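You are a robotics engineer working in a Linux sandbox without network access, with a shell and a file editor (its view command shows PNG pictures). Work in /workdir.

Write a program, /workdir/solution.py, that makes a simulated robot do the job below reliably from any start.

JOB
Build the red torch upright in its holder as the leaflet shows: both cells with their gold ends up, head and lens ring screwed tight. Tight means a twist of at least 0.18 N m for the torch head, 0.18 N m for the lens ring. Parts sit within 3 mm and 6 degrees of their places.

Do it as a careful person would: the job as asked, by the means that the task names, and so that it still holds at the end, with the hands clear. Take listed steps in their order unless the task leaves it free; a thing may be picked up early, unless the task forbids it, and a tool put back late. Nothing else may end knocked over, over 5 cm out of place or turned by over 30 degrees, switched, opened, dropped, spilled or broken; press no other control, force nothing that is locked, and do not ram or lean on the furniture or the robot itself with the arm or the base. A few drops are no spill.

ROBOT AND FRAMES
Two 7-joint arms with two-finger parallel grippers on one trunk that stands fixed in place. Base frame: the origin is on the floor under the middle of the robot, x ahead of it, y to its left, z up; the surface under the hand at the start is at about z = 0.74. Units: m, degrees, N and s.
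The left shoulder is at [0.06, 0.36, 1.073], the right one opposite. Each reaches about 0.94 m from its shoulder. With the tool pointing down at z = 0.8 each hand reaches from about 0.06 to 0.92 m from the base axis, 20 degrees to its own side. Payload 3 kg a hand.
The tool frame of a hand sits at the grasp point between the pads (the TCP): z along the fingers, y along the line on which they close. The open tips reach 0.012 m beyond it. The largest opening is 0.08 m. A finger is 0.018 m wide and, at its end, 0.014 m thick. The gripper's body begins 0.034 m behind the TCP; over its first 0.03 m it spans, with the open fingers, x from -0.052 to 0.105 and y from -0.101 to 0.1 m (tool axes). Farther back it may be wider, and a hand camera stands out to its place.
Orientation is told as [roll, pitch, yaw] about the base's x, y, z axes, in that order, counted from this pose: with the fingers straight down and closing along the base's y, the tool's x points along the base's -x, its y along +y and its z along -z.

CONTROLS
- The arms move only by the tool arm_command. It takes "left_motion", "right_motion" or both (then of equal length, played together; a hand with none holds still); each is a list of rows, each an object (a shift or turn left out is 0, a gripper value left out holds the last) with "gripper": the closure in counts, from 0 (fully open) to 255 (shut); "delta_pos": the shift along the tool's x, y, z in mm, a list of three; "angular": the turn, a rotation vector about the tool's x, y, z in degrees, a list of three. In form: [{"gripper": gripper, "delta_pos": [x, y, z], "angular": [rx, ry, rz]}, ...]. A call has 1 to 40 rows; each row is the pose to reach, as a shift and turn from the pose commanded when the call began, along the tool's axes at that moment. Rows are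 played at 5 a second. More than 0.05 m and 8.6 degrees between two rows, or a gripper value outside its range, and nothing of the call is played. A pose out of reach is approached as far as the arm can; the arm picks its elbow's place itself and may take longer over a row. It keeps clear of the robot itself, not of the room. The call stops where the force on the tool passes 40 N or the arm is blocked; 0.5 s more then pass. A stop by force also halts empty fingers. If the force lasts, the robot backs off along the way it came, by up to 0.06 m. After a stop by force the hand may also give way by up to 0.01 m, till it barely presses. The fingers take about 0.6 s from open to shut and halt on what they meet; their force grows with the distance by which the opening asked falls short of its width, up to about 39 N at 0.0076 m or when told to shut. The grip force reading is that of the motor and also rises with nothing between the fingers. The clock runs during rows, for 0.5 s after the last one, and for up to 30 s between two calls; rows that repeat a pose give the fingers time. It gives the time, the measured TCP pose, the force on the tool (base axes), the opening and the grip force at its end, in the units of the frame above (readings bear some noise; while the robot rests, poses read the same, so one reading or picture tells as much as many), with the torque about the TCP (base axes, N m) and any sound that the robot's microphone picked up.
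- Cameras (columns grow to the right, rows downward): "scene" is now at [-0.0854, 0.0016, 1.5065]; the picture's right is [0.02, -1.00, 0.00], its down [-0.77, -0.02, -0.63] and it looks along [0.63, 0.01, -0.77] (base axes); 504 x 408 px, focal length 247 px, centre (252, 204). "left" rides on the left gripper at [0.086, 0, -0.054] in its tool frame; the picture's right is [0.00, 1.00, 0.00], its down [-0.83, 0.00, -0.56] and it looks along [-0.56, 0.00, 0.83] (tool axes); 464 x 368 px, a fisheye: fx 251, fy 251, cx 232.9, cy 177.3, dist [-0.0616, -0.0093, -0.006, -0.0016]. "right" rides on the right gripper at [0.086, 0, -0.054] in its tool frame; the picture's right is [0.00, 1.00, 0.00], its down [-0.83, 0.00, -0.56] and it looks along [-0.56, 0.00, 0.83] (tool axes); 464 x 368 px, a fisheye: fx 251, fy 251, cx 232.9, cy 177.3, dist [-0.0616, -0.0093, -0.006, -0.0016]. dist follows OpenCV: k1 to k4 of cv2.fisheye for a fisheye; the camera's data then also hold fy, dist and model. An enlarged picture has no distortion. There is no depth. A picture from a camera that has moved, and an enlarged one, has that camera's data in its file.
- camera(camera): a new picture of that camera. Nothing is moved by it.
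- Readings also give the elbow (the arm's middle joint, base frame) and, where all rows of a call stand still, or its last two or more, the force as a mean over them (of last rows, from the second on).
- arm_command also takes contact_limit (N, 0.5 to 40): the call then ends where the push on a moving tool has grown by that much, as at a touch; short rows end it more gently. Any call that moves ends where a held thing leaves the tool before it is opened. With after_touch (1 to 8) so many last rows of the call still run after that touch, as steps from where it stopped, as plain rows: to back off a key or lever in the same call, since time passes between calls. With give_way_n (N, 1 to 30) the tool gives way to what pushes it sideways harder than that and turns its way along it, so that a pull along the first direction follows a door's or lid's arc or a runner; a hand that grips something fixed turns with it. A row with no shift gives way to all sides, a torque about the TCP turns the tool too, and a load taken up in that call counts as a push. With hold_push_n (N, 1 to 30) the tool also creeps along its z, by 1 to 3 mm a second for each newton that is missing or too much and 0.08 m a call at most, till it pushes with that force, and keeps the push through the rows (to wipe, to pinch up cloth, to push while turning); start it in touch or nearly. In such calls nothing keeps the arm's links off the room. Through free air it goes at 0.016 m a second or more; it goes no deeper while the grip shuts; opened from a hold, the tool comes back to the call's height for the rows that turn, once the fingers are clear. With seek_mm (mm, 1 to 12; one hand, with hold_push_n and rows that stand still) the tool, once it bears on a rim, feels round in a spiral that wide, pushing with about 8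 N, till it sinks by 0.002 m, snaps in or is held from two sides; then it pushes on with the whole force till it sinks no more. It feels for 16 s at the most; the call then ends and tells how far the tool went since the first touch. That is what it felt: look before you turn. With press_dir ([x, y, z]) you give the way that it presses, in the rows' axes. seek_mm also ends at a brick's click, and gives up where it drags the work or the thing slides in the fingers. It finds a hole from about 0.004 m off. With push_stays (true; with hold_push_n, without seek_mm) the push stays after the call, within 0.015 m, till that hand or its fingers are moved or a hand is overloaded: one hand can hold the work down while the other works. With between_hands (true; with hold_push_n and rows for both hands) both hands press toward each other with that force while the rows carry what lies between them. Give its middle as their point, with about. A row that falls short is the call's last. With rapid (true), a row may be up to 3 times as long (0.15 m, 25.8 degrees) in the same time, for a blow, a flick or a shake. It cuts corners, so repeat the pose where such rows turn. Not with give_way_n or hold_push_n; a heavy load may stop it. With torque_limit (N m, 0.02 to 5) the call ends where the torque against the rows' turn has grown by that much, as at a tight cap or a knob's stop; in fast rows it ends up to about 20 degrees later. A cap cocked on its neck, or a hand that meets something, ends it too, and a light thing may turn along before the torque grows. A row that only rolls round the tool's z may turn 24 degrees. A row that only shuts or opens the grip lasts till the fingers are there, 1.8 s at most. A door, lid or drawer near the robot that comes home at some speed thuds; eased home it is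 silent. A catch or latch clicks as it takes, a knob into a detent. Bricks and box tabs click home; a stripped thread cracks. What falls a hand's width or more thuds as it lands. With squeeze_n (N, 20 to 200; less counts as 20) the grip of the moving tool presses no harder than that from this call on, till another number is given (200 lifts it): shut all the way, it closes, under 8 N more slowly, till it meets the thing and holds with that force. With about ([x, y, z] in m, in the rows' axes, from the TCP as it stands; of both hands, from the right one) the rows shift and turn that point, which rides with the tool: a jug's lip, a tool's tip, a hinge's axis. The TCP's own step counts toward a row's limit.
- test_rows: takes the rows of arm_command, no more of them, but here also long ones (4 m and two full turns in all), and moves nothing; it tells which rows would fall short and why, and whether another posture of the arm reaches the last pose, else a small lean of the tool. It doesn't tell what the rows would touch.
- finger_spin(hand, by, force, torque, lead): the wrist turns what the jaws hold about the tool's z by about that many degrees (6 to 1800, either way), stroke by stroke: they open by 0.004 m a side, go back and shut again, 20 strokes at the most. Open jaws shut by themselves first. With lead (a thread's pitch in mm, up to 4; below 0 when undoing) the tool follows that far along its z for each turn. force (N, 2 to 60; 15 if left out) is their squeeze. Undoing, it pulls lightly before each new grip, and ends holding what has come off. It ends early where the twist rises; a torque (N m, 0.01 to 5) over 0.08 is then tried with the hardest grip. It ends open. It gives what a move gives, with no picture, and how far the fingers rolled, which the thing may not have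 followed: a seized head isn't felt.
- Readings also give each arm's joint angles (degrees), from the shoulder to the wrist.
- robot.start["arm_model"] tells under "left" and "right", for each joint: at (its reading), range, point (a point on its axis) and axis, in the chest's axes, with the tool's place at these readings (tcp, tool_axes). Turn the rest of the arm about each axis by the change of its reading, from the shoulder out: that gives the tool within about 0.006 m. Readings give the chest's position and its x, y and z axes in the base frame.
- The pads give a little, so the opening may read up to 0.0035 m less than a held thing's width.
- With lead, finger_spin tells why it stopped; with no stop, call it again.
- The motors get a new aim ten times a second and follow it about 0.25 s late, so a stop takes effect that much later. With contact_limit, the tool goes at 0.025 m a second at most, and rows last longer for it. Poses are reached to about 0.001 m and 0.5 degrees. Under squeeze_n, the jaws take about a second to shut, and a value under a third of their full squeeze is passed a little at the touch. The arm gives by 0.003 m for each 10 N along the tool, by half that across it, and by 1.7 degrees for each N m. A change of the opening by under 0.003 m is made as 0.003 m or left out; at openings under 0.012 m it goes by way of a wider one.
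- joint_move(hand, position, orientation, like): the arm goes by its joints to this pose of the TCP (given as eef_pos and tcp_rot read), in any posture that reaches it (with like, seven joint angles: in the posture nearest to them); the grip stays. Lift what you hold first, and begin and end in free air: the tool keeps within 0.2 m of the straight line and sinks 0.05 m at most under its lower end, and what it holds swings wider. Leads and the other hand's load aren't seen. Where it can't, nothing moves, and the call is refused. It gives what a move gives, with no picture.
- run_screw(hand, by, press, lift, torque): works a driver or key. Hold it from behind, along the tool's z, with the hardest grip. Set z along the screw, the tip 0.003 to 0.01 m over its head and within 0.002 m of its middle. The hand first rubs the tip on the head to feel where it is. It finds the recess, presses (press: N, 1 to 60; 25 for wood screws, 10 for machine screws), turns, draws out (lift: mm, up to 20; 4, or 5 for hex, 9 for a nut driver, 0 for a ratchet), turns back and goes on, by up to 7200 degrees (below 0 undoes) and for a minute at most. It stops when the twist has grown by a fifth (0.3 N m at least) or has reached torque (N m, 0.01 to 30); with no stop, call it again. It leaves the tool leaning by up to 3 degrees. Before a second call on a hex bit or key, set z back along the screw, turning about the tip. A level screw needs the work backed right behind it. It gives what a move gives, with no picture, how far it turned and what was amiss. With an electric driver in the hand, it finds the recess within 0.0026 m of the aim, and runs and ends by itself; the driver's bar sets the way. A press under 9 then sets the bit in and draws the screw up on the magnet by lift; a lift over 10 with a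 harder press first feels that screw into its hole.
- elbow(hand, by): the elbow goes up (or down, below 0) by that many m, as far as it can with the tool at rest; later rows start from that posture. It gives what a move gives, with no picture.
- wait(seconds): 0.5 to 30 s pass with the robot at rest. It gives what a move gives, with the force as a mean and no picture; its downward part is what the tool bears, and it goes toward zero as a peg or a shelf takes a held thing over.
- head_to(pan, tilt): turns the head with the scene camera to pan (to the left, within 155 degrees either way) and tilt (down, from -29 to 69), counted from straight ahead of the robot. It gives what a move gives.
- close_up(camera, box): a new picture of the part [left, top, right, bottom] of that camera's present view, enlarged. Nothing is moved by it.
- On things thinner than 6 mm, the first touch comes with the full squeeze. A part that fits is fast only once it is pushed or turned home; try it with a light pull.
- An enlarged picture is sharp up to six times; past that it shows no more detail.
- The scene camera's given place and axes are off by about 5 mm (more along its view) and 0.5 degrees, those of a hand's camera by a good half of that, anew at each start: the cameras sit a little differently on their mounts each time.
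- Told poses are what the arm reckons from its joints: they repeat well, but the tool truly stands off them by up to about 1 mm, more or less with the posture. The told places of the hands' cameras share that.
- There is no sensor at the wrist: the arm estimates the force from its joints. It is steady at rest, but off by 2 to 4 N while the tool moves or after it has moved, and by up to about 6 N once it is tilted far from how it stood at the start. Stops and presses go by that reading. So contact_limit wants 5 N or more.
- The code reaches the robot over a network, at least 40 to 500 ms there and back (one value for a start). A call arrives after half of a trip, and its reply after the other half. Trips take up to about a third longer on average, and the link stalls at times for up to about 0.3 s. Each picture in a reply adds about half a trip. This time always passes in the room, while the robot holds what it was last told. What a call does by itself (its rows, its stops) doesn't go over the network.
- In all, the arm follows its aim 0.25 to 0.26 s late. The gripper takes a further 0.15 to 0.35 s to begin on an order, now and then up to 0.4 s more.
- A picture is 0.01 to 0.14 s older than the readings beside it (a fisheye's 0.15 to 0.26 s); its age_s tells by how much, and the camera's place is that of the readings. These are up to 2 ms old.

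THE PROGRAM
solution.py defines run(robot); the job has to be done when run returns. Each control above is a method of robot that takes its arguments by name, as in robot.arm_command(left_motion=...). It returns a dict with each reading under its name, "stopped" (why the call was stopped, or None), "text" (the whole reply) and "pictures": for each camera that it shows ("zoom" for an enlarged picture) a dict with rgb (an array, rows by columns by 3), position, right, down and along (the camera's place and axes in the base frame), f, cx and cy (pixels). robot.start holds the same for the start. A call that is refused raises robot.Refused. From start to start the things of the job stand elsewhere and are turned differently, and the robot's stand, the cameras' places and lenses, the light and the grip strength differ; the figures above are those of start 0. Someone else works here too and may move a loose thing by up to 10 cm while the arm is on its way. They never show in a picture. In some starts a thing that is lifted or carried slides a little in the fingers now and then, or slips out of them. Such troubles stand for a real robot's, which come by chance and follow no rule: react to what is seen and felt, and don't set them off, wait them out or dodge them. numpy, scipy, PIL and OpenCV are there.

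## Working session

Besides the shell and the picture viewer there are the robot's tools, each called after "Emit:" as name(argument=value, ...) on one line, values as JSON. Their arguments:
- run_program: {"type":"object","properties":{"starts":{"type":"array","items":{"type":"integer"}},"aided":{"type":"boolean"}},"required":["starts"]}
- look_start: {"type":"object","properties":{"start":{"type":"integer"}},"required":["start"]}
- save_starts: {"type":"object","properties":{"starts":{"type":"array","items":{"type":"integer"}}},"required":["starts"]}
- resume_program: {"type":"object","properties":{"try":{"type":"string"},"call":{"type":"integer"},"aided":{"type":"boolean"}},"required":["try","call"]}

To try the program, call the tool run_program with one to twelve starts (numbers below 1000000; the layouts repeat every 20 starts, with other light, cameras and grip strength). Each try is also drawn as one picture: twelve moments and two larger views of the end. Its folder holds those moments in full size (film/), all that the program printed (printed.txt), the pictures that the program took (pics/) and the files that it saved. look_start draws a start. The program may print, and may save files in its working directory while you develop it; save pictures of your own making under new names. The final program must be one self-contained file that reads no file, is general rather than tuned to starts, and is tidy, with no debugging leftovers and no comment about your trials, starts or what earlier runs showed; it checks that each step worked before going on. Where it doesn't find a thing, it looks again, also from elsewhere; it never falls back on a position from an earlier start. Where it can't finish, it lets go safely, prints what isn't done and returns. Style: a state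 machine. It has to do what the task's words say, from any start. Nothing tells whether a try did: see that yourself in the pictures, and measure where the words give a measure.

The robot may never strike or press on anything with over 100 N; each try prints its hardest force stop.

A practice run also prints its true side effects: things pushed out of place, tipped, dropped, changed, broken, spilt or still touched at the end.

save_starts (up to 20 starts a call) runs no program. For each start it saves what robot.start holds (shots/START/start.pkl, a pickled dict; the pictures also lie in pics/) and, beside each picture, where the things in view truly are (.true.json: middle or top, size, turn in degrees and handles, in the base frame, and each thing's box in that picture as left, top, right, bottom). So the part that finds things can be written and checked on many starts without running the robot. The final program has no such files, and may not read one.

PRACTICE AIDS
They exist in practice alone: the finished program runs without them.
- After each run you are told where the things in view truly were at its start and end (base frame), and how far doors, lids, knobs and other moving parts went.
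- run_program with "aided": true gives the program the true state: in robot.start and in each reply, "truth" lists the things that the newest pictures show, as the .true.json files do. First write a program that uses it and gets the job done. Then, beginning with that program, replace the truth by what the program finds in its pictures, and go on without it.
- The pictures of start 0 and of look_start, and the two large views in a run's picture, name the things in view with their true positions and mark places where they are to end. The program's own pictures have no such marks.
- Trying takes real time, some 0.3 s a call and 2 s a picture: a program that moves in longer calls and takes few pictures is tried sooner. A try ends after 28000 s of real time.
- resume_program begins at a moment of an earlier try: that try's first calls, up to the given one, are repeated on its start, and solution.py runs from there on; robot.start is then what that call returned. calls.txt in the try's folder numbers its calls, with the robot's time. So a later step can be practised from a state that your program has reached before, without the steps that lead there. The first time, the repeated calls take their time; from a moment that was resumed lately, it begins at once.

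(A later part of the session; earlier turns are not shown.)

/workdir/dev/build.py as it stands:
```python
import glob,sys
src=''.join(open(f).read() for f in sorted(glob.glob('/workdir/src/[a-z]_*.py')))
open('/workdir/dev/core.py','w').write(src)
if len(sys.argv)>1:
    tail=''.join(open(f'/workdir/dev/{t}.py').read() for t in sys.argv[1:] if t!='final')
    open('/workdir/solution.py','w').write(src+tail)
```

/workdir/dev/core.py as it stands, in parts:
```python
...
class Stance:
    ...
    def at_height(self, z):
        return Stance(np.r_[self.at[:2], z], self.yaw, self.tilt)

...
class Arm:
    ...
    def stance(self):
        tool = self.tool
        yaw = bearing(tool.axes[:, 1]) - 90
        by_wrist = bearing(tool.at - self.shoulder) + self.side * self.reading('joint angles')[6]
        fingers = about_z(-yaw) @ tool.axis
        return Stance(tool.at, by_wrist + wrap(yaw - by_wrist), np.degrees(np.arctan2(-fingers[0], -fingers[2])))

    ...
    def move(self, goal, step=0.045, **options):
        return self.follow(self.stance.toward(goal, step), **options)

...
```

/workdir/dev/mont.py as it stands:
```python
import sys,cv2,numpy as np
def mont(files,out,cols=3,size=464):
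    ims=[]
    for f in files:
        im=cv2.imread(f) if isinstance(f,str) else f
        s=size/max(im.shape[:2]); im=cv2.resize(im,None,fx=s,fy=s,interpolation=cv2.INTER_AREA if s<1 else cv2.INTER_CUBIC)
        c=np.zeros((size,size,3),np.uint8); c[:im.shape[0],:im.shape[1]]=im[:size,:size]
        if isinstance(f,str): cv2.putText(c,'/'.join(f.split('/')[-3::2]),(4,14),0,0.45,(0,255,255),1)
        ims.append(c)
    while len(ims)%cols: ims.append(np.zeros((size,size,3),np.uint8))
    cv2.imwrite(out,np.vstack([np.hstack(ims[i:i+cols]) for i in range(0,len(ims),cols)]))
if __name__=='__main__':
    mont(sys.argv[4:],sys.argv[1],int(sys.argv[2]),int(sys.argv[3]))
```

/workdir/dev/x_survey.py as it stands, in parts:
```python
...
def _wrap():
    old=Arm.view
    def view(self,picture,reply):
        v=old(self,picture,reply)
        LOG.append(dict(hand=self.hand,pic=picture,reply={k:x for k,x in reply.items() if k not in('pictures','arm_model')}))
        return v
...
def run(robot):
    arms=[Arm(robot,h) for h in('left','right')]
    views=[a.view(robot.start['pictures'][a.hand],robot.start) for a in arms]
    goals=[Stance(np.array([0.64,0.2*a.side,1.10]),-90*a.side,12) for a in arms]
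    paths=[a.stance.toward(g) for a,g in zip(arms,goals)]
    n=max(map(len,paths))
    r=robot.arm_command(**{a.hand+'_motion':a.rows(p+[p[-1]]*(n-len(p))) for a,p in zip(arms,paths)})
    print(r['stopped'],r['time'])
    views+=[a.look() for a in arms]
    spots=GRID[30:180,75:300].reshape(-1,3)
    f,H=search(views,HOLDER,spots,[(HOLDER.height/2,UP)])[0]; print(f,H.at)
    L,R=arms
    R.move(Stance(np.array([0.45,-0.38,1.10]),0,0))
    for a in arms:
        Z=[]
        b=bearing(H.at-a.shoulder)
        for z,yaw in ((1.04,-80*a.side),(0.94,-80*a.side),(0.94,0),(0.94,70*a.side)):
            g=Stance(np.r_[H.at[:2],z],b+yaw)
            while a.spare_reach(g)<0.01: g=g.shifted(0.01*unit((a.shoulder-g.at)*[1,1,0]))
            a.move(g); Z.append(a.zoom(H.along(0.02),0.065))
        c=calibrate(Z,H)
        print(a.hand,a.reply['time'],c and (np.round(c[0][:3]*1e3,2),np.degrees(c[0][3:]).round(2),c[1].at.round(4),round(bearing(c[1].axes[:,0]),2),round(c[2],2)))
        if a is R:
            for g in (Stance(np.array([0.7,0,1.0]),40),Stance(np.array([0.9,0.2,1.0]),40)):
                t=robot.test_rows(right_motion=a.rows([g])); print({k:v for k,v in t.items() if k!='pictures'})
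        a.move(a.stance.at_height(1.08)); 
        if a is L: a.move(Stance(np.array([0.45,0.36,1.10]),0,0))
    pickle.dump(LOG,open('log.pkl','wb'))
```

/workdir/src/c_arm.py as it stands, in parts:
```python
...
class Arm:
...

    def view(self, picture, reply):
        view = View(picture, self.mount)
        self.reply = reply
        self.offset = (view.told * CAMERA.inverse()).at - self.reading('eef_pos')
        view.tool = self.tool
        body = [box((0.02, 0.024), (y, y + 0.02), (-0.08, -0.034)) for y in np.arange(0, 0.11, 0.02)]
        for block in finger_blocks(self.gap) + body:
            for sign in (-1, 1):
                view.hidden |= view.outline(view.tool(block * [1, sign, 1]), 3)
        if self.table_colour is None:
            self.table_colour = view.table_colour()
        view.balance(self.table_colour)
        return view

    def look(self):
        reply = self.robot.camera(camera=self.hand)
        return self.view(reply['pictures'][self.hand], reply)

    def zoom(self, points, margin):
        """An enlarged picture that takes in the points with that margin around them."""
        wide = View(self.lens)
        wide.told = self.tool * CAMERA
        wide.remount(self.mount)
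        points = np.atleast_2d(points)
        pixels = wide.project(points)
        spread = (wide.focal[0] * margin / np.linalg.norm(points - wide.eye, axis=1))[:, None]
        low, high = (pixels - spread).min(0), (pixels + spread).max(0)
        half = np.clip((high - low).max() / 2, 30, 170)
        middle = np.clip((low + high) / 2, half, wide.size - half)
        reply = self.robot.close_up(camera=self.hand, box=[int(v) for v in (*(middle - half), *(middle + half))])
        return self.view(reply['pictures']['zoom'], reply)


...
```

Emit:
run_program(starts=[2,5,7,11,13,14,17], aided=true)

```text
start 2: the program crashed; ended at 4 s after 2 calls; force stops 0; side effects: none; picture: runs/010_start2/film.png
truly, at the start (base frame, m): torch barrel middle [0.408, 0.288, 0.808], turned 126.0 degrees; round cell middle [0.42, -0.046, 0.765], turned 15.0 degrees; round cell middle [0.584, 0.188, 0.765], turned -160.0 degrees; lamp insert middle [0.383, 0.041, 0.75], turned -66.0 degrees; mirror cup middle [0.487, 0.089, 0.758], turned -31.0 degrees; torch head middle [0.566, -0.14, 0.765], turned 84.0 degrees; lens ring middle [0.57, -0.055, 0.749], turned 35.0 degrees; lantern globe middle [0.44, -0.325, 0.782], turned -90.0 degrees; lantern hood middle [0.59, -0.36, 0.763], turned -90.0 degrees; diffuser middle [0.43, -0.43, 0.775], turned -90.0 degrees; leaflet middle [0.801, 0.058, 0.873], turned -105.0 degrees
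truly, at the end (base frame, m): torch barrel middle [0.408, 0.288, 0.808], turned 126.0 degrees; round cell middle [0.42, -0.046, 0.765], turned 15.0 degrees; round cell middle [0.584, 0.188, 0.765], turned -160.0 degrees; lamp insert middle [0.383, 0.041, 0.75], turned -66.0 degrees; mirror cup middle [0.487, 0.089, 0.758], turned -31.0 degrees; torch head middle [0.566, -0.14, 0.765], turned 84.0 degrees; lens ring middle [0.57, -0.055, 0.749], turned 35.0 degrees; leaflet middle [0.801, 0.058, 0.873], turned -105.0 degrees; lantern hood middle [0.59, -0.36, 0.763], turned -90.0 degrees; lantern globe middle [0.44, -0.325, 0.782], turned -90.0 degrees; diffuser middle [0.43, -0.43, 0.775], turned -90.0 degrees
None 3.1
Traceback (most recent call last):
  File "solution.py", line 629, in run
    views+=[a.look() for a in arms]
            ~~~~~~^^
  File "solution.py", line 576, in look
    return self.view(reply['pictures'][self.hand], reply)
           ~~~~~~~~~^^^^^^^^^^^^^^^^^^^^^^^^^^^^^^^^^^^^^
  File "solution.py", line 616, in view
    v=old(self,picture,reply)
  File "solution.py", line 563, in view
    self.offset = (view.told * CAMERA.inverse()).at - self.reading('eef_pos')
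                                                      ~~~~~~~~~~~~^^^^^^^^^^^
  File "solution.py", line 503, in reading
    return self.reply[f'{self.hand}_{name}']
           ~~~~~~~~~~^^^^^^^^^^^^^^^^^^^^^^^
KeyError: 'left_eef_pos'

start 5: the program crashed; ended at 3 s after 2 calls; force stops 0; side effects: none; picture: runs/010_start5/film.png
truly, at the start (base frame, m): torch barrel middle [0.621, 0.164, 0.808], turned -156.0 degrees; round cell middle [0.642, 0.084, 0.765], turned -39.0 degrees; round cell middle [0.471, 0.039, 0.765], turned 96.0 degrees; lamp insert middle [0.465, 0.179, 0.75], turned -6.0 degrees; mirror cup middle [0.557, -0.089, 0.758], turned 125.0 degrees; torch head middle [0.734, -0.285, 0.765], turned 162.0 degrees; lens ring middle [0.504, -0.207, 0.749], turned 109.0 degrees; lantern globe middle [0.49, -0.375, 0.782], turned -90.0 degrees; lantern hood middle [0.64, -0.41, 0.763], turned -90.0 degrees; diffuser middle [0.48, -0.48, 0.775], turned -90.0 degrees; leaflet middle [0.829, 0.019, 0.873], turned -84.0 degrees; thumb nut middle [0.45, -0.57, 0.748], turned -90.0 degrees; lantern base middle [0.58, -0.6, 0.815], turned -90.0 degrees
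truly, at the end (base frame, m): torch barrel middle [0.621, 0.164, 0.808], turned -156.0 degrees; round cell middle [0.642, 0.084, 0.765], turned -39.0 degrees; round cell middle [0.471, 0.039, 0.765], turned 96.0 degrees; lamp insert middle [0.465, 0.179, 0.75], turned -6.0 degrees; mirror cup middle [0.557, -0.089, 0.758], turned 125.0 degrees; torch head middle [0.734, -0.285, 0.765], turned 162.0 degrees; lens ring middle [0.504, -0.207, 0.749], turned 109.0 degrees; leaflet middle [0.829, 0.019, 0.873], turned -84.0 degrees; lantern globe middle [0.49, -0.375, 0.782], turned -90.0 degrees; lantern hood middle [0.64, -0.41, 0.763], turned -90.0 degrees
None 3.1
Traceback (most recent call last):
  File "solution.py", line 629, in run
    views+=[a.look() for a in arms]
            ~~~~~~^^
  File "solution.py", line 576, in look
    return self.view(reply['pictures'][self.hand], reply)
           ~~~~~~~~~^^^^^^^^^^^^^^^^^^^^^^^^^^^^^^^^^^^^^
  File "solution.py", line 616, in view
    v=old(self,picture,reply)
  File "solution.py", line 563, in view
    self.offset = (view.told * CAMERA.inverse()).at - self.reading('eef_pos')
                                                      ~~~~~~~~~~~~^^^^^^^^^^^
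  File "solution.py", line 503, in reading
    return self.reply[f'{self.hand}_{name}']
           ~~~~~~~~~~^^^^^^^^^^^^^^^^^^^^^^^
KeyError: 'left_eef_pos'

start 7: the program crashed; ended at 3 s after 2 calls; force stops 0; side effects: none; picture: runs/010_start7/film.png
truly, at the start (base frame, m): torch barrel middle [0.68, 0.045, 0.808], turned 169.0 degrees; round cell middle [0.775, 0.057, 0.765], turned 178.0 degrees; round cell middle [0.745, 0.25, 0.765], turned 21.0 degrees; lamp insert middle [0.614, 0.111, 0.75], turned -24.0 degrees; mirror cup middle [0.513, -0.247, 0.758], turned 48.0 degrees; torch head middle [0.677, -0.195, 0.765], turned -134.0 degrees; lens ring middle [0.592, -0.127, 0.749], turned 72.0 degrees; lantern globe middle [0.59, -0.425, 0.782], turned -90.0 degrees; diffuser middle [0.58, -0.53, 0.775], turned -90.0 degrees; lantern hood middle [0.74, -0.46, 0.763], turned -90.0 degrees
truly, at the end (base frame, m): torch barrel middle [0.68, 0.045, 0.808], turned 169.0 degrees; round cell middle [0.775, 0.057, 0.765], turned 178.0 degrees; round cell middle [0.745, 0.25, 0.765], turned 21.0 degrees; lamp insert middle [0.614, 0.111, 0.75], turned -24.0 degrees; mirror cup middle [0.513, -0.247, 0.758], turned 48.0 degrees; torch head middle [0.677, -0.195, 0.765], turned -134.0 degrees; lens ring middle [0.592, -0.127, 0.749], turned 72.0 degrees; lantern globe middle [0.59, -0.425, 0.782], turned -90.0 degrees; leaflet middle [0.942, 0.013, 0.873], turned -84.0 degrees; lantern hood middle [0.74, -0.46, 0.763], turned -90.0 degrees
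None 3.0
Traceback (most recent call last):
  File "solution.py", line 629, in run
    views+=[a.look() for a in arms]
            ~~~~~~^^
  File "solution.py", line 576, in look
    return self.view(reply['pictures'][self.hand], reply)
           ~~~~~~~~~^^^^^^^^^^^^^^^^^^^^^^^^^^^^^^^^^^^^^
  File "solution.py", line 616, in view
    v=old(self,picture,reply)
  File "solution.py", line 563, in view
    self.offset = (view.told * CAMERA.inverse()).at - self.reading('eef_pos')
                                                      ~~~~~~~~~~~~^^^^^^^^^^^
  File "solution.py", line 503, in reading
    return self.reply[f'{self.hand}_{name}']
           ~~~~~~~~~~^^^^^^^^^^^^^^^^^^^^^^^
KeyError: 'left_eef_pos'

start 11: the program crashed; ended at 4 s after 2 calls; force stops 0; side effects: none; picture: runs/010_start11/film.png
truly, at the start (base frame, m): torch barrel middle [0.54, -0.127, 0.808], turned -72.0 degrees; round cell middle [0.608, -0.184, 0.765], turned -115.0 degrees; round cell middle [0.665, -0.163, 0.765], turned -66.0 degrees; lamp insert middle [0.693, 0.061, 0.75], turned 98.0 degrees; mirror cup middle [0.767, 0.003, 0.758], turned 82.0 degrees; torch head middle [0.761, -0.324, 0.765], turned -121.0 degrees; lens ring middle [0.632, -0.328, 0.749], turned 44.0 degrees; lantern globe middle [0.59, -0.425, 0.782], turned -90.0 degrees; diffuser middle [0.58, -0.53, 0.775], turned -90.0 degrees; thumb nut middle [0.55, -0.62, 0.748], turned -90.0 degrees; lantern hood middle [0.74, -0.46, 0.763], turned -90.0 degrees; leaflet middle [0.973, -0.033, 0.873], turned -106.0 degrees; thumb nut middle [0.55, -0.68, 0.748], turned -90.0 degrees
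truly, at the end (base frame, m): torch barrel middle [0.54, -0.127, 0.808], turned -72.0 degrees; round cell middle [0.608, -0.184, 0.765], turned -115.0 degrees; round cell middle [0.665, -0.163, 0.765], turned -66.0 degrees; lamp insert middle [0.693, 0.061, 0.75], turned 98.0 degrees; mirror cup middle [0.767, 0.003, 0.758], turned 82.0 degrees; torch head middle [0.761, -0.324, 0.765], turned -121.0 degrees; lens ring middle [0.632, -0.328, 0.749], turned 44.0 degrees; lantern globe middle [0.59, -0.425, 0.782], turned -90.0 degrees; lantern hood middle [0.74, -0.46, 0.763], turned -90.0 degrees
None 3.2
Traceback (most recent call last):
  File "solution.py", line 629, in run
    views+=[a.look() for a in arms]
            ~~~~~~^^
  File "solution.py", line 576, in look
    return self.view(reply['pictures'][self.hand], reply)
           ~~~~~~~~~^^^^^^^^^^^^^^^^^^^^^^^^^^^^^^^^^^^^^
  File "solution.py", line 616, in view
    v=old(self,picture,reply)
  File "solution.py", line 563, in view
    self.offset = (view.told * CAMERA.inverse()).at - self.reading('eef_pos')
                                                      ~~~~~~~~~~~~^^^^^^^^^^^
  File "solution.py", line 503, in reading
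    return self.reply[f'{self.hand}_{name}']
           ~~~~~~~~~~^^^^^^^^^^^^^^^^^^^^^^^
KeyError: 'left_eef_pos'

start 13: the program crashed; ended at 3 s after 2 calls; force stops 0; side effects: none; picture: runs/010_start13/film.png
truly, at the start (base frame, m): torch barrel middle [0.793, 0.07, 0.808], turned 69.0 degrees; round cell middle [0.697, -0.196, 0.765], turned 2.0 degrees; round cell middle [0.669, 0.222, 0.765], turned -22.0 degrees; lamp insert middle [0.726, 0.285, 0.75], turned 171.0 degrees; mirror cup middle [0.681, 0.095, 0.758], turned -176.0 degrees; torch head middle [0.84, -0.1, 0.765], turned -21.0 degrees; lens ring middle [0.615, -0.092, 0.749], turned 19.0 degrees; lantern globe middle [0.64, -0.375, 0.782], turned -90.0 degrees; diffuser middle [0.63, -0.48, 0.775], turned -90.0 degrees
truly, at the end (base frame, m): torch barrel middle [0.793, 0.07, 0.808], turned 69.0 degrees; round cell middle [0.697, -0.196, 0.765], turned 2.0 degrees; round cell middle [0.669, 0.222, 0.765], turned -22.0 degrees; lamp insert middle [0.726, 0.285, 0.75], turned 171.0 degrees; mirror cup middle [0.681, 0.095, 0.758], turned -176.0 degrees; torch head middle [0.84, -0.1, 0.765], turned -21.0 degrees; lens ring middle [0.615, -0.092, 0.749], turned 19.0 degrees; lantern globe middle [0.64, -0.375, 0.782], turned -90.0 degrees; diffuser middle [0.63, -0.48, 0.775], turned -90.0 degrees; lantern hood middle [0.79, -0.41, 0.763], turned -90.0 degrees
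None 3.0
Traceback (most recent call last):
  File "solution.py", line 629, in run
    views+=[a.look() for a in arms]
            ~~~~~~^^
  File "solution.py", line 576, in look
    return self.view(reply['pictures'][self.hand], reply)
           ~~~~~~~~~^^^^^^^^^^^^^^^^^^^^^^^^^^^^^^^^^^^^^
  File "solution.py", line 616, in view
    v=old(self,picture,reply)
  File "solution.py", line 563, in view
    self.offset = (view.told * CAMERA.inverse()).at - self.reading('eef_pos')
                                                      ~~~~~~~~~~~~^^^^^^^^^^^
  File "solution.py", line 503, in reading
    return self.reply[f'{self.hand}_{name}']
           ~~~~~~~~~~^^^^^^^^^^^^^^^^^^^^^^^
KeyError: 'left_eef_pos'

start 14: the program crashed; ended at 4 s after 2 calls; force stops 0; side effects: none; picture: runs/010_start14/film.png
truly, at the start (base frame, m): torch barrel middle [0.806, 0.21, 0.808], turned -151.0 degrees; round cell middle [0.543, 0.276, 0.765], turned 3.0 degrees; round cell middle [0.601, 0.111, 0.765], turned 10.0 degrees; lamp insert middle [0.696, 0.184, 0.75], turned 49.0 degrees; mirror cup middle [0.793, -0.022, 0.758], turned -119.0 degrees; torch head middle [0.621, -0.062, 0.765], turned 12.0 degrees; lens ring middle [0.748, -0.136, 0.749], turned -25.0 degrees; lantern globe middle [0.59, -0.325, 0.782], turned -90.0 degrees; diffuser middle [0.58, -0.43, 0.775], turned -90.0 degrees; lantern hood middle [0.74, -0.36, 0.763], turned -90.0 degrees
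truly, at the end (base frame, m): torch barrel middle [0.806, 0.21, 0.808], turned -151.0 degrees; round cell middle [0.543, 0.276, 0.765], turned 3.0 degrees; round cell middle [0.601, 0.111, 0.765], turned 10.0 degrees; lamp insert middle [0.696, 0.184, 0.75], turned 49.0 degrees; mirror cup middle [0.793, -0.022, 0.758], turned -119.0 degrees; torch head middle [0.621, -0.062, 0.765], turned 12.0 degrees; lens ring middle [0.748, -0.136, 0.749], turned -25.0 degrees; lantern globe middle [0.59, -0.325, 0.782], turned -90.0 degrees; lantern hood middle [0.74, -0.36, 0.763], turned -90.0 degrees; diffuser middle [0.58, -0.43, 0.775], turned -90.0 degrees; leaflet middle [0.963, 0.15, 0.873], turned -95.0 degrees
None 3.2
Traceback (most recent call last):
  File "solution.py", line 629, in run
    views+=[a.look() for a in arms]
            ~~~~~~^^
  File "solution.py", line 576, in look
    return self.view(reply['pictures'][self.hand], reply)
           ~~~~~~~~~^^^^^^^^^^^^^^^^^^^^^^^^^^^^^^^^^^^^^
  File "solution.py", line 616, in view
    v=old(self,picture,reply)
  File "solution.py", line 563, in view
    self.offset = (view.told * CAMERA.inverse()).at - self.reading('eef_pos')
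                                                      ~~~~~~~~~~~~^^^^^^^^^^^
  File "solution.py", line 503, in reading
    return self.reply[f'{self.hand}_{name}']
           ~~~~~~~~~~^^^^^^^^^^^^^^^^^^^^^^^
KeyError: 'left_eef_pos'

start 17: the program crashed; ended at 4 s after 2 calls; force stops 0; side effects: none; picture: runs/010_start17/film.png
truly, at the start (base frame, m): torch barrel middle [0.842, 0.067, 0.808], turned -169.0 degrees; round cell middle [0.78, 0.052, 0.765], turned 126.0 degrees; round cell middle [0.704, -0.18, 0.765], turned 49.0 degrees; lamp insert middle [0.612, -0.06, 0.75], turned 166.0 degrees; mirror cup middle [0.704, 0.068, 0.758], turned 98.0 degrees; torch head middle [0.608, -0.184, 0.765], turned -34.0 degrees; lens ring middle [0.617, -0.327, 0.749], turned 177.0 degrees; lantern globe middle [0.64, -0.425, 0.782], turned -90.0 degrees; diffuser middle [0.63, -0.53, 0.775], turned -90.0 degrees; lantern hood middle [0.79, -0.46, 0.763], turned -90.0 degrees; thumb nut middle [0.6, -0.62, 0.748], turned -90.0 degrees
truly, at the end (base frame, m): torch barrel middle [0.842, 0.067, 0.808], turned -169.0 degrees; round cell middle [0.78, 0.052, 0.765], turned 126.0 degrees; round cell middle [0.704, -0.18, 0.765], turned 49.0 degrees; lamp insert middle [0.612, -0.06, 0.75], turned 166.0 degrees; mirror cup middle [0.704, 0.068, 0.758], turned 98.0 degrees; torch head middle [0.608, -0.184, 0.765], turned -34.0 degrees; lens ring middle [0.617, -0.327, 0.749], turned 177.0 degrees; lantern globe middle [0.64, -0.425, 0.782], turned -90.0 degrees
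None 3.2
Traceback (most recent call last):
  File "solution.py", line 629, in run
    views+=[a.look() for a in arms]
            ~~~~~~^^
  File "solution.py", line 576, in look
    return self.view(reply['pictures'][self.hand], reply)
           ~~~~~~~~~^^^^^^^^^^^^^^^^^^^^^^^^^^^^^^^^^^^^^
  File "solution.py", line 616, in view
    v=old(self,picture,reply)
  File "solution.py", line 563, in view
    self.offset = (view.told * CAMERA.inverse()).at - self.reading('eef_pos')
                                                      ~~~~~~~~~~~~^^^^^^^^^^^
  File "solution.py", line 503, in reading
    return self.reply[f'{self.hand}_{name}']
           ~~~~~~~~~~^^^^^^^^^^^^^^^^^^^^^^^
KeyError: 'left_eef_pos'
```

```bash
cd /workdir && python3 - <<'E'
s=open('src/c_arm.py').read()
s=s.replace("def view(self, picture, reply):","def view(self, picture):").replace("        self.reply = reply\n        self.offset","        self.offset")
s=s.replace("""        reply = self.robot.camera(camera=self.hand)
        return self.view(reply['pictures'][self.hand], reply)""","""        return self.view(self.robot.camera(camera=self.hand)['pictures'][self.hand])""")
s=s.replace("return self.view(reply['pictures']['zoom'], reply)","return self.view(reply['pictures']['zoom'])")
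open('src/c_arm.py','w').write(s)
s=open('dev/x_survey.py').read()
s=s.replace("def view(self,picture,reply):","def view(self,picture):").replace("old(self,picture,reply)","old(self,picture)").replace("in reply.items()","in self.reply.items()").replace(",robot.start) for a",") for a")
s=s.replace("    print(r['stopped'],r['time'])\n","    for a in arms: a.reply=r\n")
open('dev/x_survey.py','w').write(s)
E
python3 dev/build.py x_survey; rm -rf runs/010_*
```

```text
(no output)
```

Emit:
run_program(starts=[17], aided=true)

```text
start 17: the program ran to its end; ended at 39 s after 25 calls; force stops 0; side effects: none; picture: runs/011_start17/film.png
truly, at the start (base frame, m): torch barrel middle [0.842, 0.067, 0.808], turned -169.0 degrees; round cell middle [0.78, 0.052, 0.765], turned 126.0 degrees; round cell middle [0.704, -0.18, 0.765], turned 49.0 degrees; lamp insert middle [0.612, -0.06, 0.75], turned 166.0 degrees; mirror cup middle [0.704, 0.068, 0.758], turned 98.0 degrees; torch head middle [0.608, -0.184, 0.765], turned -34.0 degrees; lens ring middle [0.617, -0.327, 0.749], turned 177.0 degrees; lantern globe middle [0.64, -0.425, 0.782], turned -90.0 degrees; diffuser middle [0.63, -0.53, 0.775], turned -90.0 degrees; lantern hood middle [0.79, -0.46, 0.763], turned -90.0 degrees; thumb nut middle [0.6, -0.62, 0.748], turned -90.0 degrees
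truly, at the end (base frame, m): torch barrel middle [0.842, 0.067, 0.808], turned -169.0 degrees; round cell middle [0.78, 0.052, 0.765], turned 126.0 degrees; round cell middle [0.704, -0.18, 0.765], turned 49.0 degrees; lamp insert middle [0.612, -0.06, 0.75], turned 166.0 degrees; mirror cup middle [0.704, 0.068, 0.758], turned 98.0 degrees; torch head middle [0.608, -0.184, 0.765], turned -34.0 degrees; lens ring middle [0.617, -0.327, 0.749], turned 177.0 degrees; leaflet middle [1.023, -0.144, 0.873], turned -87.0 degrees
 'foot_top_z': [0.74, 0.776]}, {'name': 'torch head', 'centre': [0.608, -0.184, 0.765], 'size': [0.05, 0.05, 0.051], 'yaw': -34.0, 'tilt': 0, 'foot_top_z': [0.74, 0.791]}, {'name': 'lens ring', 'centre': [0.617, -0.327, 0.749], 'size': [0.056, 0.056, 0.018], 'yaw': 177.0, 'tilt': 0, 'foot_top_z': [0.74, 0.758]}, {'name': 'leaflet', 'centre': [1.023, -0.144, 0.873], 'size': [0.42, 0.193, 0.265], 'yaw': -87.0, 'tilt': 0, 'foot_top_z': [0.74, 1.005]}, {'name': 'lantern globe', 'centre': [0.64, -0.425, 0.782], 'size': [0.058, 0.058, 0.085], 'yaw': -90.0, 'tilt': 0, 'foot_top_z': [0.74, 0.825]}, {'name': 'lantern hood', 'centre': [0.79, -0.46, 0.763], 'size': [0.108, 0.108, 0.047], 'yaw': -90.0, 'tilt': 0, 'foot_top_z': [0.74, 0.787]}]}
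{'stopped': None, 'text': 'right hand would fall short: row 1 (row 1: the arm is stretched; short by 0.239 m and 63.0 degrees; no clear posture reaches the last pose from here)', 'right hand would fall short': 'row 1 (row 1: the arm is stretched; short by 0.239 m and 63.0 degrees; no clear posture reaches the last pose from here)', 'truth': [{'name': 'torch barrel', 'centre': [0.842, 0.067, 0.808], 'size': [0.04, 0.035, 0.136], 'yaw': -169.0, 'tilt': 0, 'foot_top_z': [0.74, 0.876]}, {'name': 'round cell', 'centre': [0.78, 0.052, 0.765], 'size': [0.026, 0.026, 0.05], 'yaw': 126.0, 'tilt': 0, 'foot_top_z': [0.74, 0.79]}, {'name': 'round cell', 'centre': [0.704, -0.18, 0.765], 'size': [0.026, 0.026, 0.05], 'yaw': 49.0, 'tilt': 0, 'foot_top_z': [0.74, 0.79]}, {'name': 'lamp insert', 'centre': [0.612, -0.06, 0.75], 'size': [0.031, 0.031, 0.02], 'yaw': 166.0, 'tilt': 0, 'foot_top_z': [0.74, 0.76]}, {'name': 'mirror cup', 'centre': [0.704, 0.068, 0.758], 'size': [0.047, 0.047, 0.036], 'yaw': 98.0, 'tilt': 0, 'foot_top_z': [0.74, 0.776]}, {'name': 'torch head', 'centre': [0.608, -0.184, 0.765], 'size': [0.05, 0.05, 0.051], 'yaw': -34.0, 'tilt': 0, 'foot_top_z': [0.74, 0.791]}, {'name': 'lens ring', 'centre': [0.617, -0.327, 0.749], 'size': [0.056, 0.056, 0.018], 'yaw': 177.0, 'tilt': 0, 'foot_top_z': [0.74, 0.758]}, {'name': 'leaflet', 'centre': [1.023, -0.144, 0.873], 'size': [0.42, 0.193, 0.265], 'yaw': -87.0, 'tilt': 0, 'foot_top_z': [0.74, 1.005]}, {'name': 'lantern globe', 'centre': [0.64, -0.425, 0.782], 'size': [0.058, 0.058, 0.085], 'yaw': -90.0, 'tilt': 0, 'foot_top_z': [0.74, 0.825]}, {'name': 'lantern hood', 'centre': [0.79, -0.46, 0.763], 'size': [0.108, 0.108, 0.047], 'yaw': -90.0, 'tilt': 0, 'foot_top_z': [0.74, 0.787]}]}
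```

```bash
cd /workdir && cut -c1-300 runs/011_start17/printed.txt; python3 - <<'E'
s=open('dev/x_survey.py').read()
a=s.index("        if a is R:"); b=s.index("        a.move(a.stance.at_height(1.08))")
open('dev/x_survey.py','w').write(s[:a]+s[b:])
E
python3 dev/build.py x_survey; python3 dev/mont.py view/a.png 5 380 runs/011_start17/pics/0*_left.png runs/011_start17/pics/0*_right.png runs/011_start17/pics/*zoom.png
```

```text
0.7794473264332024 [ 0.732 -0.072  0.74 ]
left 17.9 (array([ 1.23, -0.32, -1.58]), array([ 0.36,  0.3 , -0.07]), array([ 0.7304, -0.0695,  0.74  ]), np.float64(0.07), np.float64(0.25))
right 35.5 (array([-1.14, -0.39,  1.86]), array([0.06, 0.56, 0.45]), array([ 0.7293, -0.0718,  0.74  ]), np.float64(-0.11), np.float64(0.3))
{'stopped': None, 'text': 'every row is in reach', 'every row is in reach': '', 'truth': [{'name': 'torch barrel', 'centre': [0.842, 0.067, 0.808], 'size': [0.04, 0.035, 0.136], 'yaw': -169.0, 'tilt': 0, 'foot_top_z': [0.74, 0.876]}, {'name': 'round cell', 'centre': [0.78, 0.052, 0.765], 'size': [0.
{'stopped': None, 'text': 'right hand would fall short: row 1 (row 1: the arm is stretched; short by 0.239 m and 63.0 degrees; no clear posture reaches the last pose from here)', 'right hand would fall short': 'row 1 (row 1: the arm is stretched; short by 0.239 m and 63.0 degrees; no clear posture r
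```

View /workdir/view/a.png

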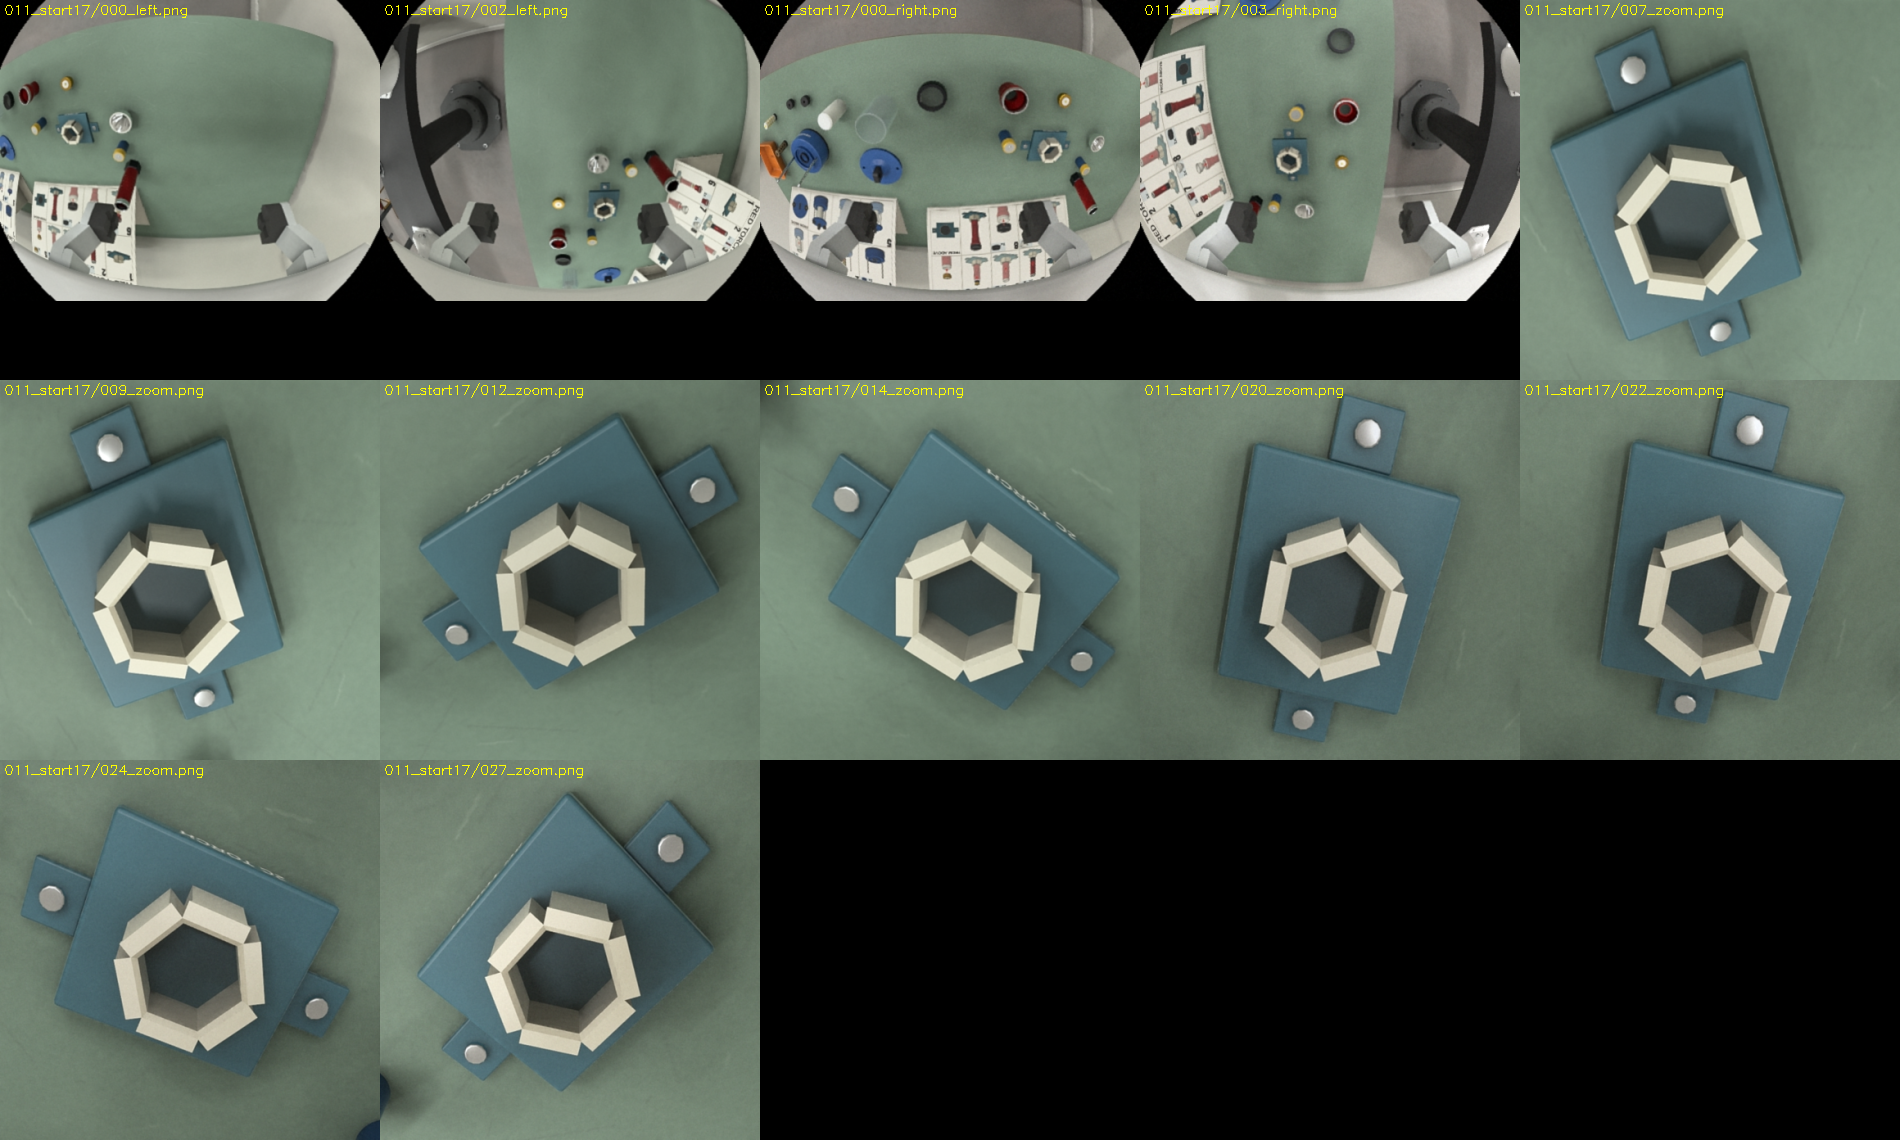

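Emit:
run_program(starts=[2,7,11,14], aided=true)

```text
start 2: the program ran to its end; ended at 37 s after 23 calls; force stops 0; side effects: none; picture: runs/012_start2/film.png
truly, at the start (base frame, m): torch barrel middle [0.408, 0.288, 0.808], turned 126.0 degrees; round cell middle [0.42, -0.046, 0.765], turned 15.0 degrees; round cell middle [0.584, 0.188, 0.765], turned -160.0 degrees; lamp insert middle [0.383, 0.041, 0.75], turned -66.0 degrees; mirror cup middle [0.487, 0.089, 0.758], turned -31.0 degrees; torch head middle [0.566, -0.14, 0.765], turned 84.0 degrees; lens ring middle [0.57, -0.055, 0.749], turned 35.0 degrees; lantern globe middle [0.44, -0.325, 0.782], turned -90.0 degrees; lantern hood middle [0.59, -0.36, 0.763], turned -90.0 degrees; diffuser middle [0.43, -0.43, 0.775], turned -90.0 degrees; leaflet middle [0.801, 0.058, 0.873], turned -105.0 degrees
truly, at the end (base frame, m): torch barrel middle [0.408, 0.288, 0.808], turned 126.0 degrees; round cell middle [0.42, -0.046, 0.765], turned 15.0 degrees; round cell middle [0.584, 0.188, 0.765], turned -160.0 degrees; lamp insert middle [0.383, 0.041, 0.75], turned -66.0 degrees; mirror cup middle [0.487, 0.089, 0.758], turned -31.0 degrees; torch head middle [0.566, -0.14, 0.765], turned 84.0 degrees; lens ring middle [0.57, -0.055, 0.749], turned 35.0 degrees; leaflet middle [0.801, 0.058, 0.873], turned -105.0 degrees
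0.5824967911568233 [0.532 0.028 0.74 ]
left 18.0 (array([1.86, 4.37, 0.62]), array([ 0.43, -0.34, -0.26]), array([0.5286, 0.0297, 0.74  ]), np.float64(0.02), np.float64(0.2))
right 34.7 (array([-0.08,  1.79, -5.61]), array([0.26, 0.  , 0.15]), array([0.5321, 0.0297, 0.74  ]), np.float64(0.01), np.float64(0.33))

start 7: the program ran to its end; ended at 35 s after 23 calls; force stops 0; side effects: none; picture: runs/012_start7/film.png
truly, at the start (base frame, m): torch barrel middle [0.68, 0.045, 0.808], turned 169.0 degrees; round cell middle [0.775, 0.057, 0.765], turned 178.0 degrees; round cell middle [0.745, 0.25, 0.765], turned 21.0 degrees; lamp insert middle [0.614, 0.111, 0.75], turned -24.0 degrees; mirror cup middle [0.513, -0.247, 0.758], turned 48.0 degrees; torch head middle [0.677, -0.195, 0.765], turned -134.0 degrees; lens ring middle [0.592, -0.127, 0.749], turned 72.0 degrees; lantern globe middle [0.59, -0.425, 0.782], turned -90.0 degrees; diffuser middle [0.58, -0.53, 0.775], turned -90.0 degrees; lantern hood middle [0.74, -0.46, 0.763], turned -90.0 degrees
truly, at the end (base frame, m): torch barrel middle [0.68, 0.045, 0.808], turned 169.0 degrees; round cell middle [0.775, 0.057, 0.765], turned 178.0 degrees; round cell middle [0.745, 0.25, 0.765], turned 21.0 degrees; lamp insert middle [0.614, 0.111, 0.75], turned -24.0 degrees; mirror cup middle [0.513, -0.247, 0.758], turned 48.0 degrees; torch head middle [0.677, -0.195, 0.765], turned -134.0 degrees; lens ring middle [0.592, -0.127, 0.749], turned 72.0 degrees; leaflet middle [0.942, 0.013, 0.873], turned -84.0 degrees
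0.6672266331086418 [ 0.68  -0.068  0.74 ]
left 16.5 (array([-0.36, -0.25, -2.67]), array([-0.73, -0.47, -0.06]), array([ 0.6795, -0.0696,  0.74  ]), np.float64(-0.34), np.float64(0.22))
right 32.5 (array([-3.45, -2.53,  2.86]), array([0.69, 0.6 , 0.54]), array([ 0.6814, -0.0704,  0.74  ]), np.float64(-0.31), np.float64(0.29))

start 11: the program ran to its end; ended at 41 s after 23 calls; force stops 0; side effects: none; picture: runs/012_start11/film.png
truly, at the start (base frame, m): torch barrel middle [0.54, -0.127, 0.808], turned -72.0 degrees; round cell middle [0.608, -0.184, 0.765], turned -115.0 degrees; round cell middle [0.665, -0.163, 0.765], turned -66.0 degrees; lamp insert middle [0.693, 0.061, 0.75], turned 98.0 degrees; mirror cup middle [0.767, 0.003, 0.758], turned 82.0 degrees; torch head middle [0.761, -0.324, 0.765], turned -121.0 degrees; lens ring middle [0.632, -0.328, 0.749], turned 44.0 degrees; lantern globe middle [0.59, -0.425, 0.782], turned -90.0 degrees; diffuser middle [0.58, -0.53, 0.775], turned -90.0 degrees; thumb nut middle [0.55, -0.62, 0.748], turned -90.0 degrees; lantern hood middle [0.74, -0.46, 0.763], turned -90.0 degrees; leaflet middle [0.973, -0.033, 0.873], turned -106.0 degrees; thumb nut middle [0.55, -0.68, 0.748], turned -90.0 degrees
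truly, at the end (base frame, m): torch barrel middle [0.54, -0.127, 0.808], turned -72.0 degrees; round cell middle [0.608, -0.184, 0.765], turned -115.0 degrees; round cell middle [0.665, -0.163, 0.765], turned -66.0 degrees; lamp insert middle [0.693, 0.061, 0.75], turned 98.0 degrees; mirror cup middle [0.767, 0.003, 0.758], turned 82.0 degrees; torch head middle [0.761, -0.324, 0.765], turned -121.0 degrees; lens ring middle [0.632, -0.328, 0.749], turned 44.0 degrees; leaflet middle [0.973, -0.033, 0.873], turned -106.0 degrees
0.6150676427825514 [ 0.676 -0.072  0.74 ]
left 19.6 (array([-1.75,  2.95, -5.54]), array([ 0.17, -0.79, -0.3 ]), array([ 0.6805, -0.0682,  0.74  ]), np.float64(-0.42), np.float64(0.22))
right 38.2 (array([-0.02,  2.29, -2.99]), array([-0.14, -0.33, -0.1 ]), array([ 0.6788, -0.0707,  0.74  ]), np.float64(0.18), np.float64(0.21))

start 14: the program ran to its end; ended at 42 s after 23 calls; force stops 0; side effects: none; picture: runs/012_start14/film.png
truly, at the start (base frame, m): torch barrel middle [0.806, 0.21, 0.808], turned -151.0 degrees; round cell middle [0.543, 0.276, 0.765], turned 3.0 degrees; round cell middle [0.601, 0.111, 0.765], turned 10.0 degrees; lamp insert middle [0.696, 0.184, 0.75], turned 49.0 degrees; mirror cup middle [0.793, -0.022, 0.758], turned -119.0 degrees; torch head middle [0.621, -0.062, 0.765], turned 12.0 degrees; lens ring middle [0.748, -0.136, 0.749], turned -25.0 degrees; lantern globe middle [0.59, -0.325, 0.782], turned -90.0 degrees; diffuser middle [0.58, -0.43, 0.775], turned -90.0 degrees; lantern hood middle [0.74, -0.36, 0.763], turned -90.0 degrees
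truly, at the end (base frame, m): torch barrel middle [0.806, 0.21, 0.808], turned -151.0 degrees; round cell middle [0.543, 0.276, 0.765], turned 3.0 degrees; round cell middle [0.601, 0.111, 0.765], turned 10.0 degrees; lamp insert middle [0.696, 0.184, 0.75], turned 49.0 degrees; mirror cup middle [0.793, -0.022, 0.758], turned -119.0 degrees; torch head middle [0.621, -0.062, 0.765], turned 12.0 degrees; lens ring middle [0.748, -0.136, 0.749], turned -25.0 degrees; leaflet middle [0.963, 0.15, 0.873], turned -95.0 degrees
0.6691580532168937 [0.684 0.028 0.74 ]
left 19.8 (array([ 1.63, -2.  ,  5.18]), array([-0.18, -0.17, -0.02]), array([0.6812, 0.0315, 0.74  ]), np.float64(-0.48), np.float64(0.17))
right 38.9 (array([ 2.79, -1.62, -2.16]), array([ 0.18, -0.07,  0.16]), array([0.6801, 0.0284, 0.74  ]), np.float64(-0.64), np.float64(0.21))
```

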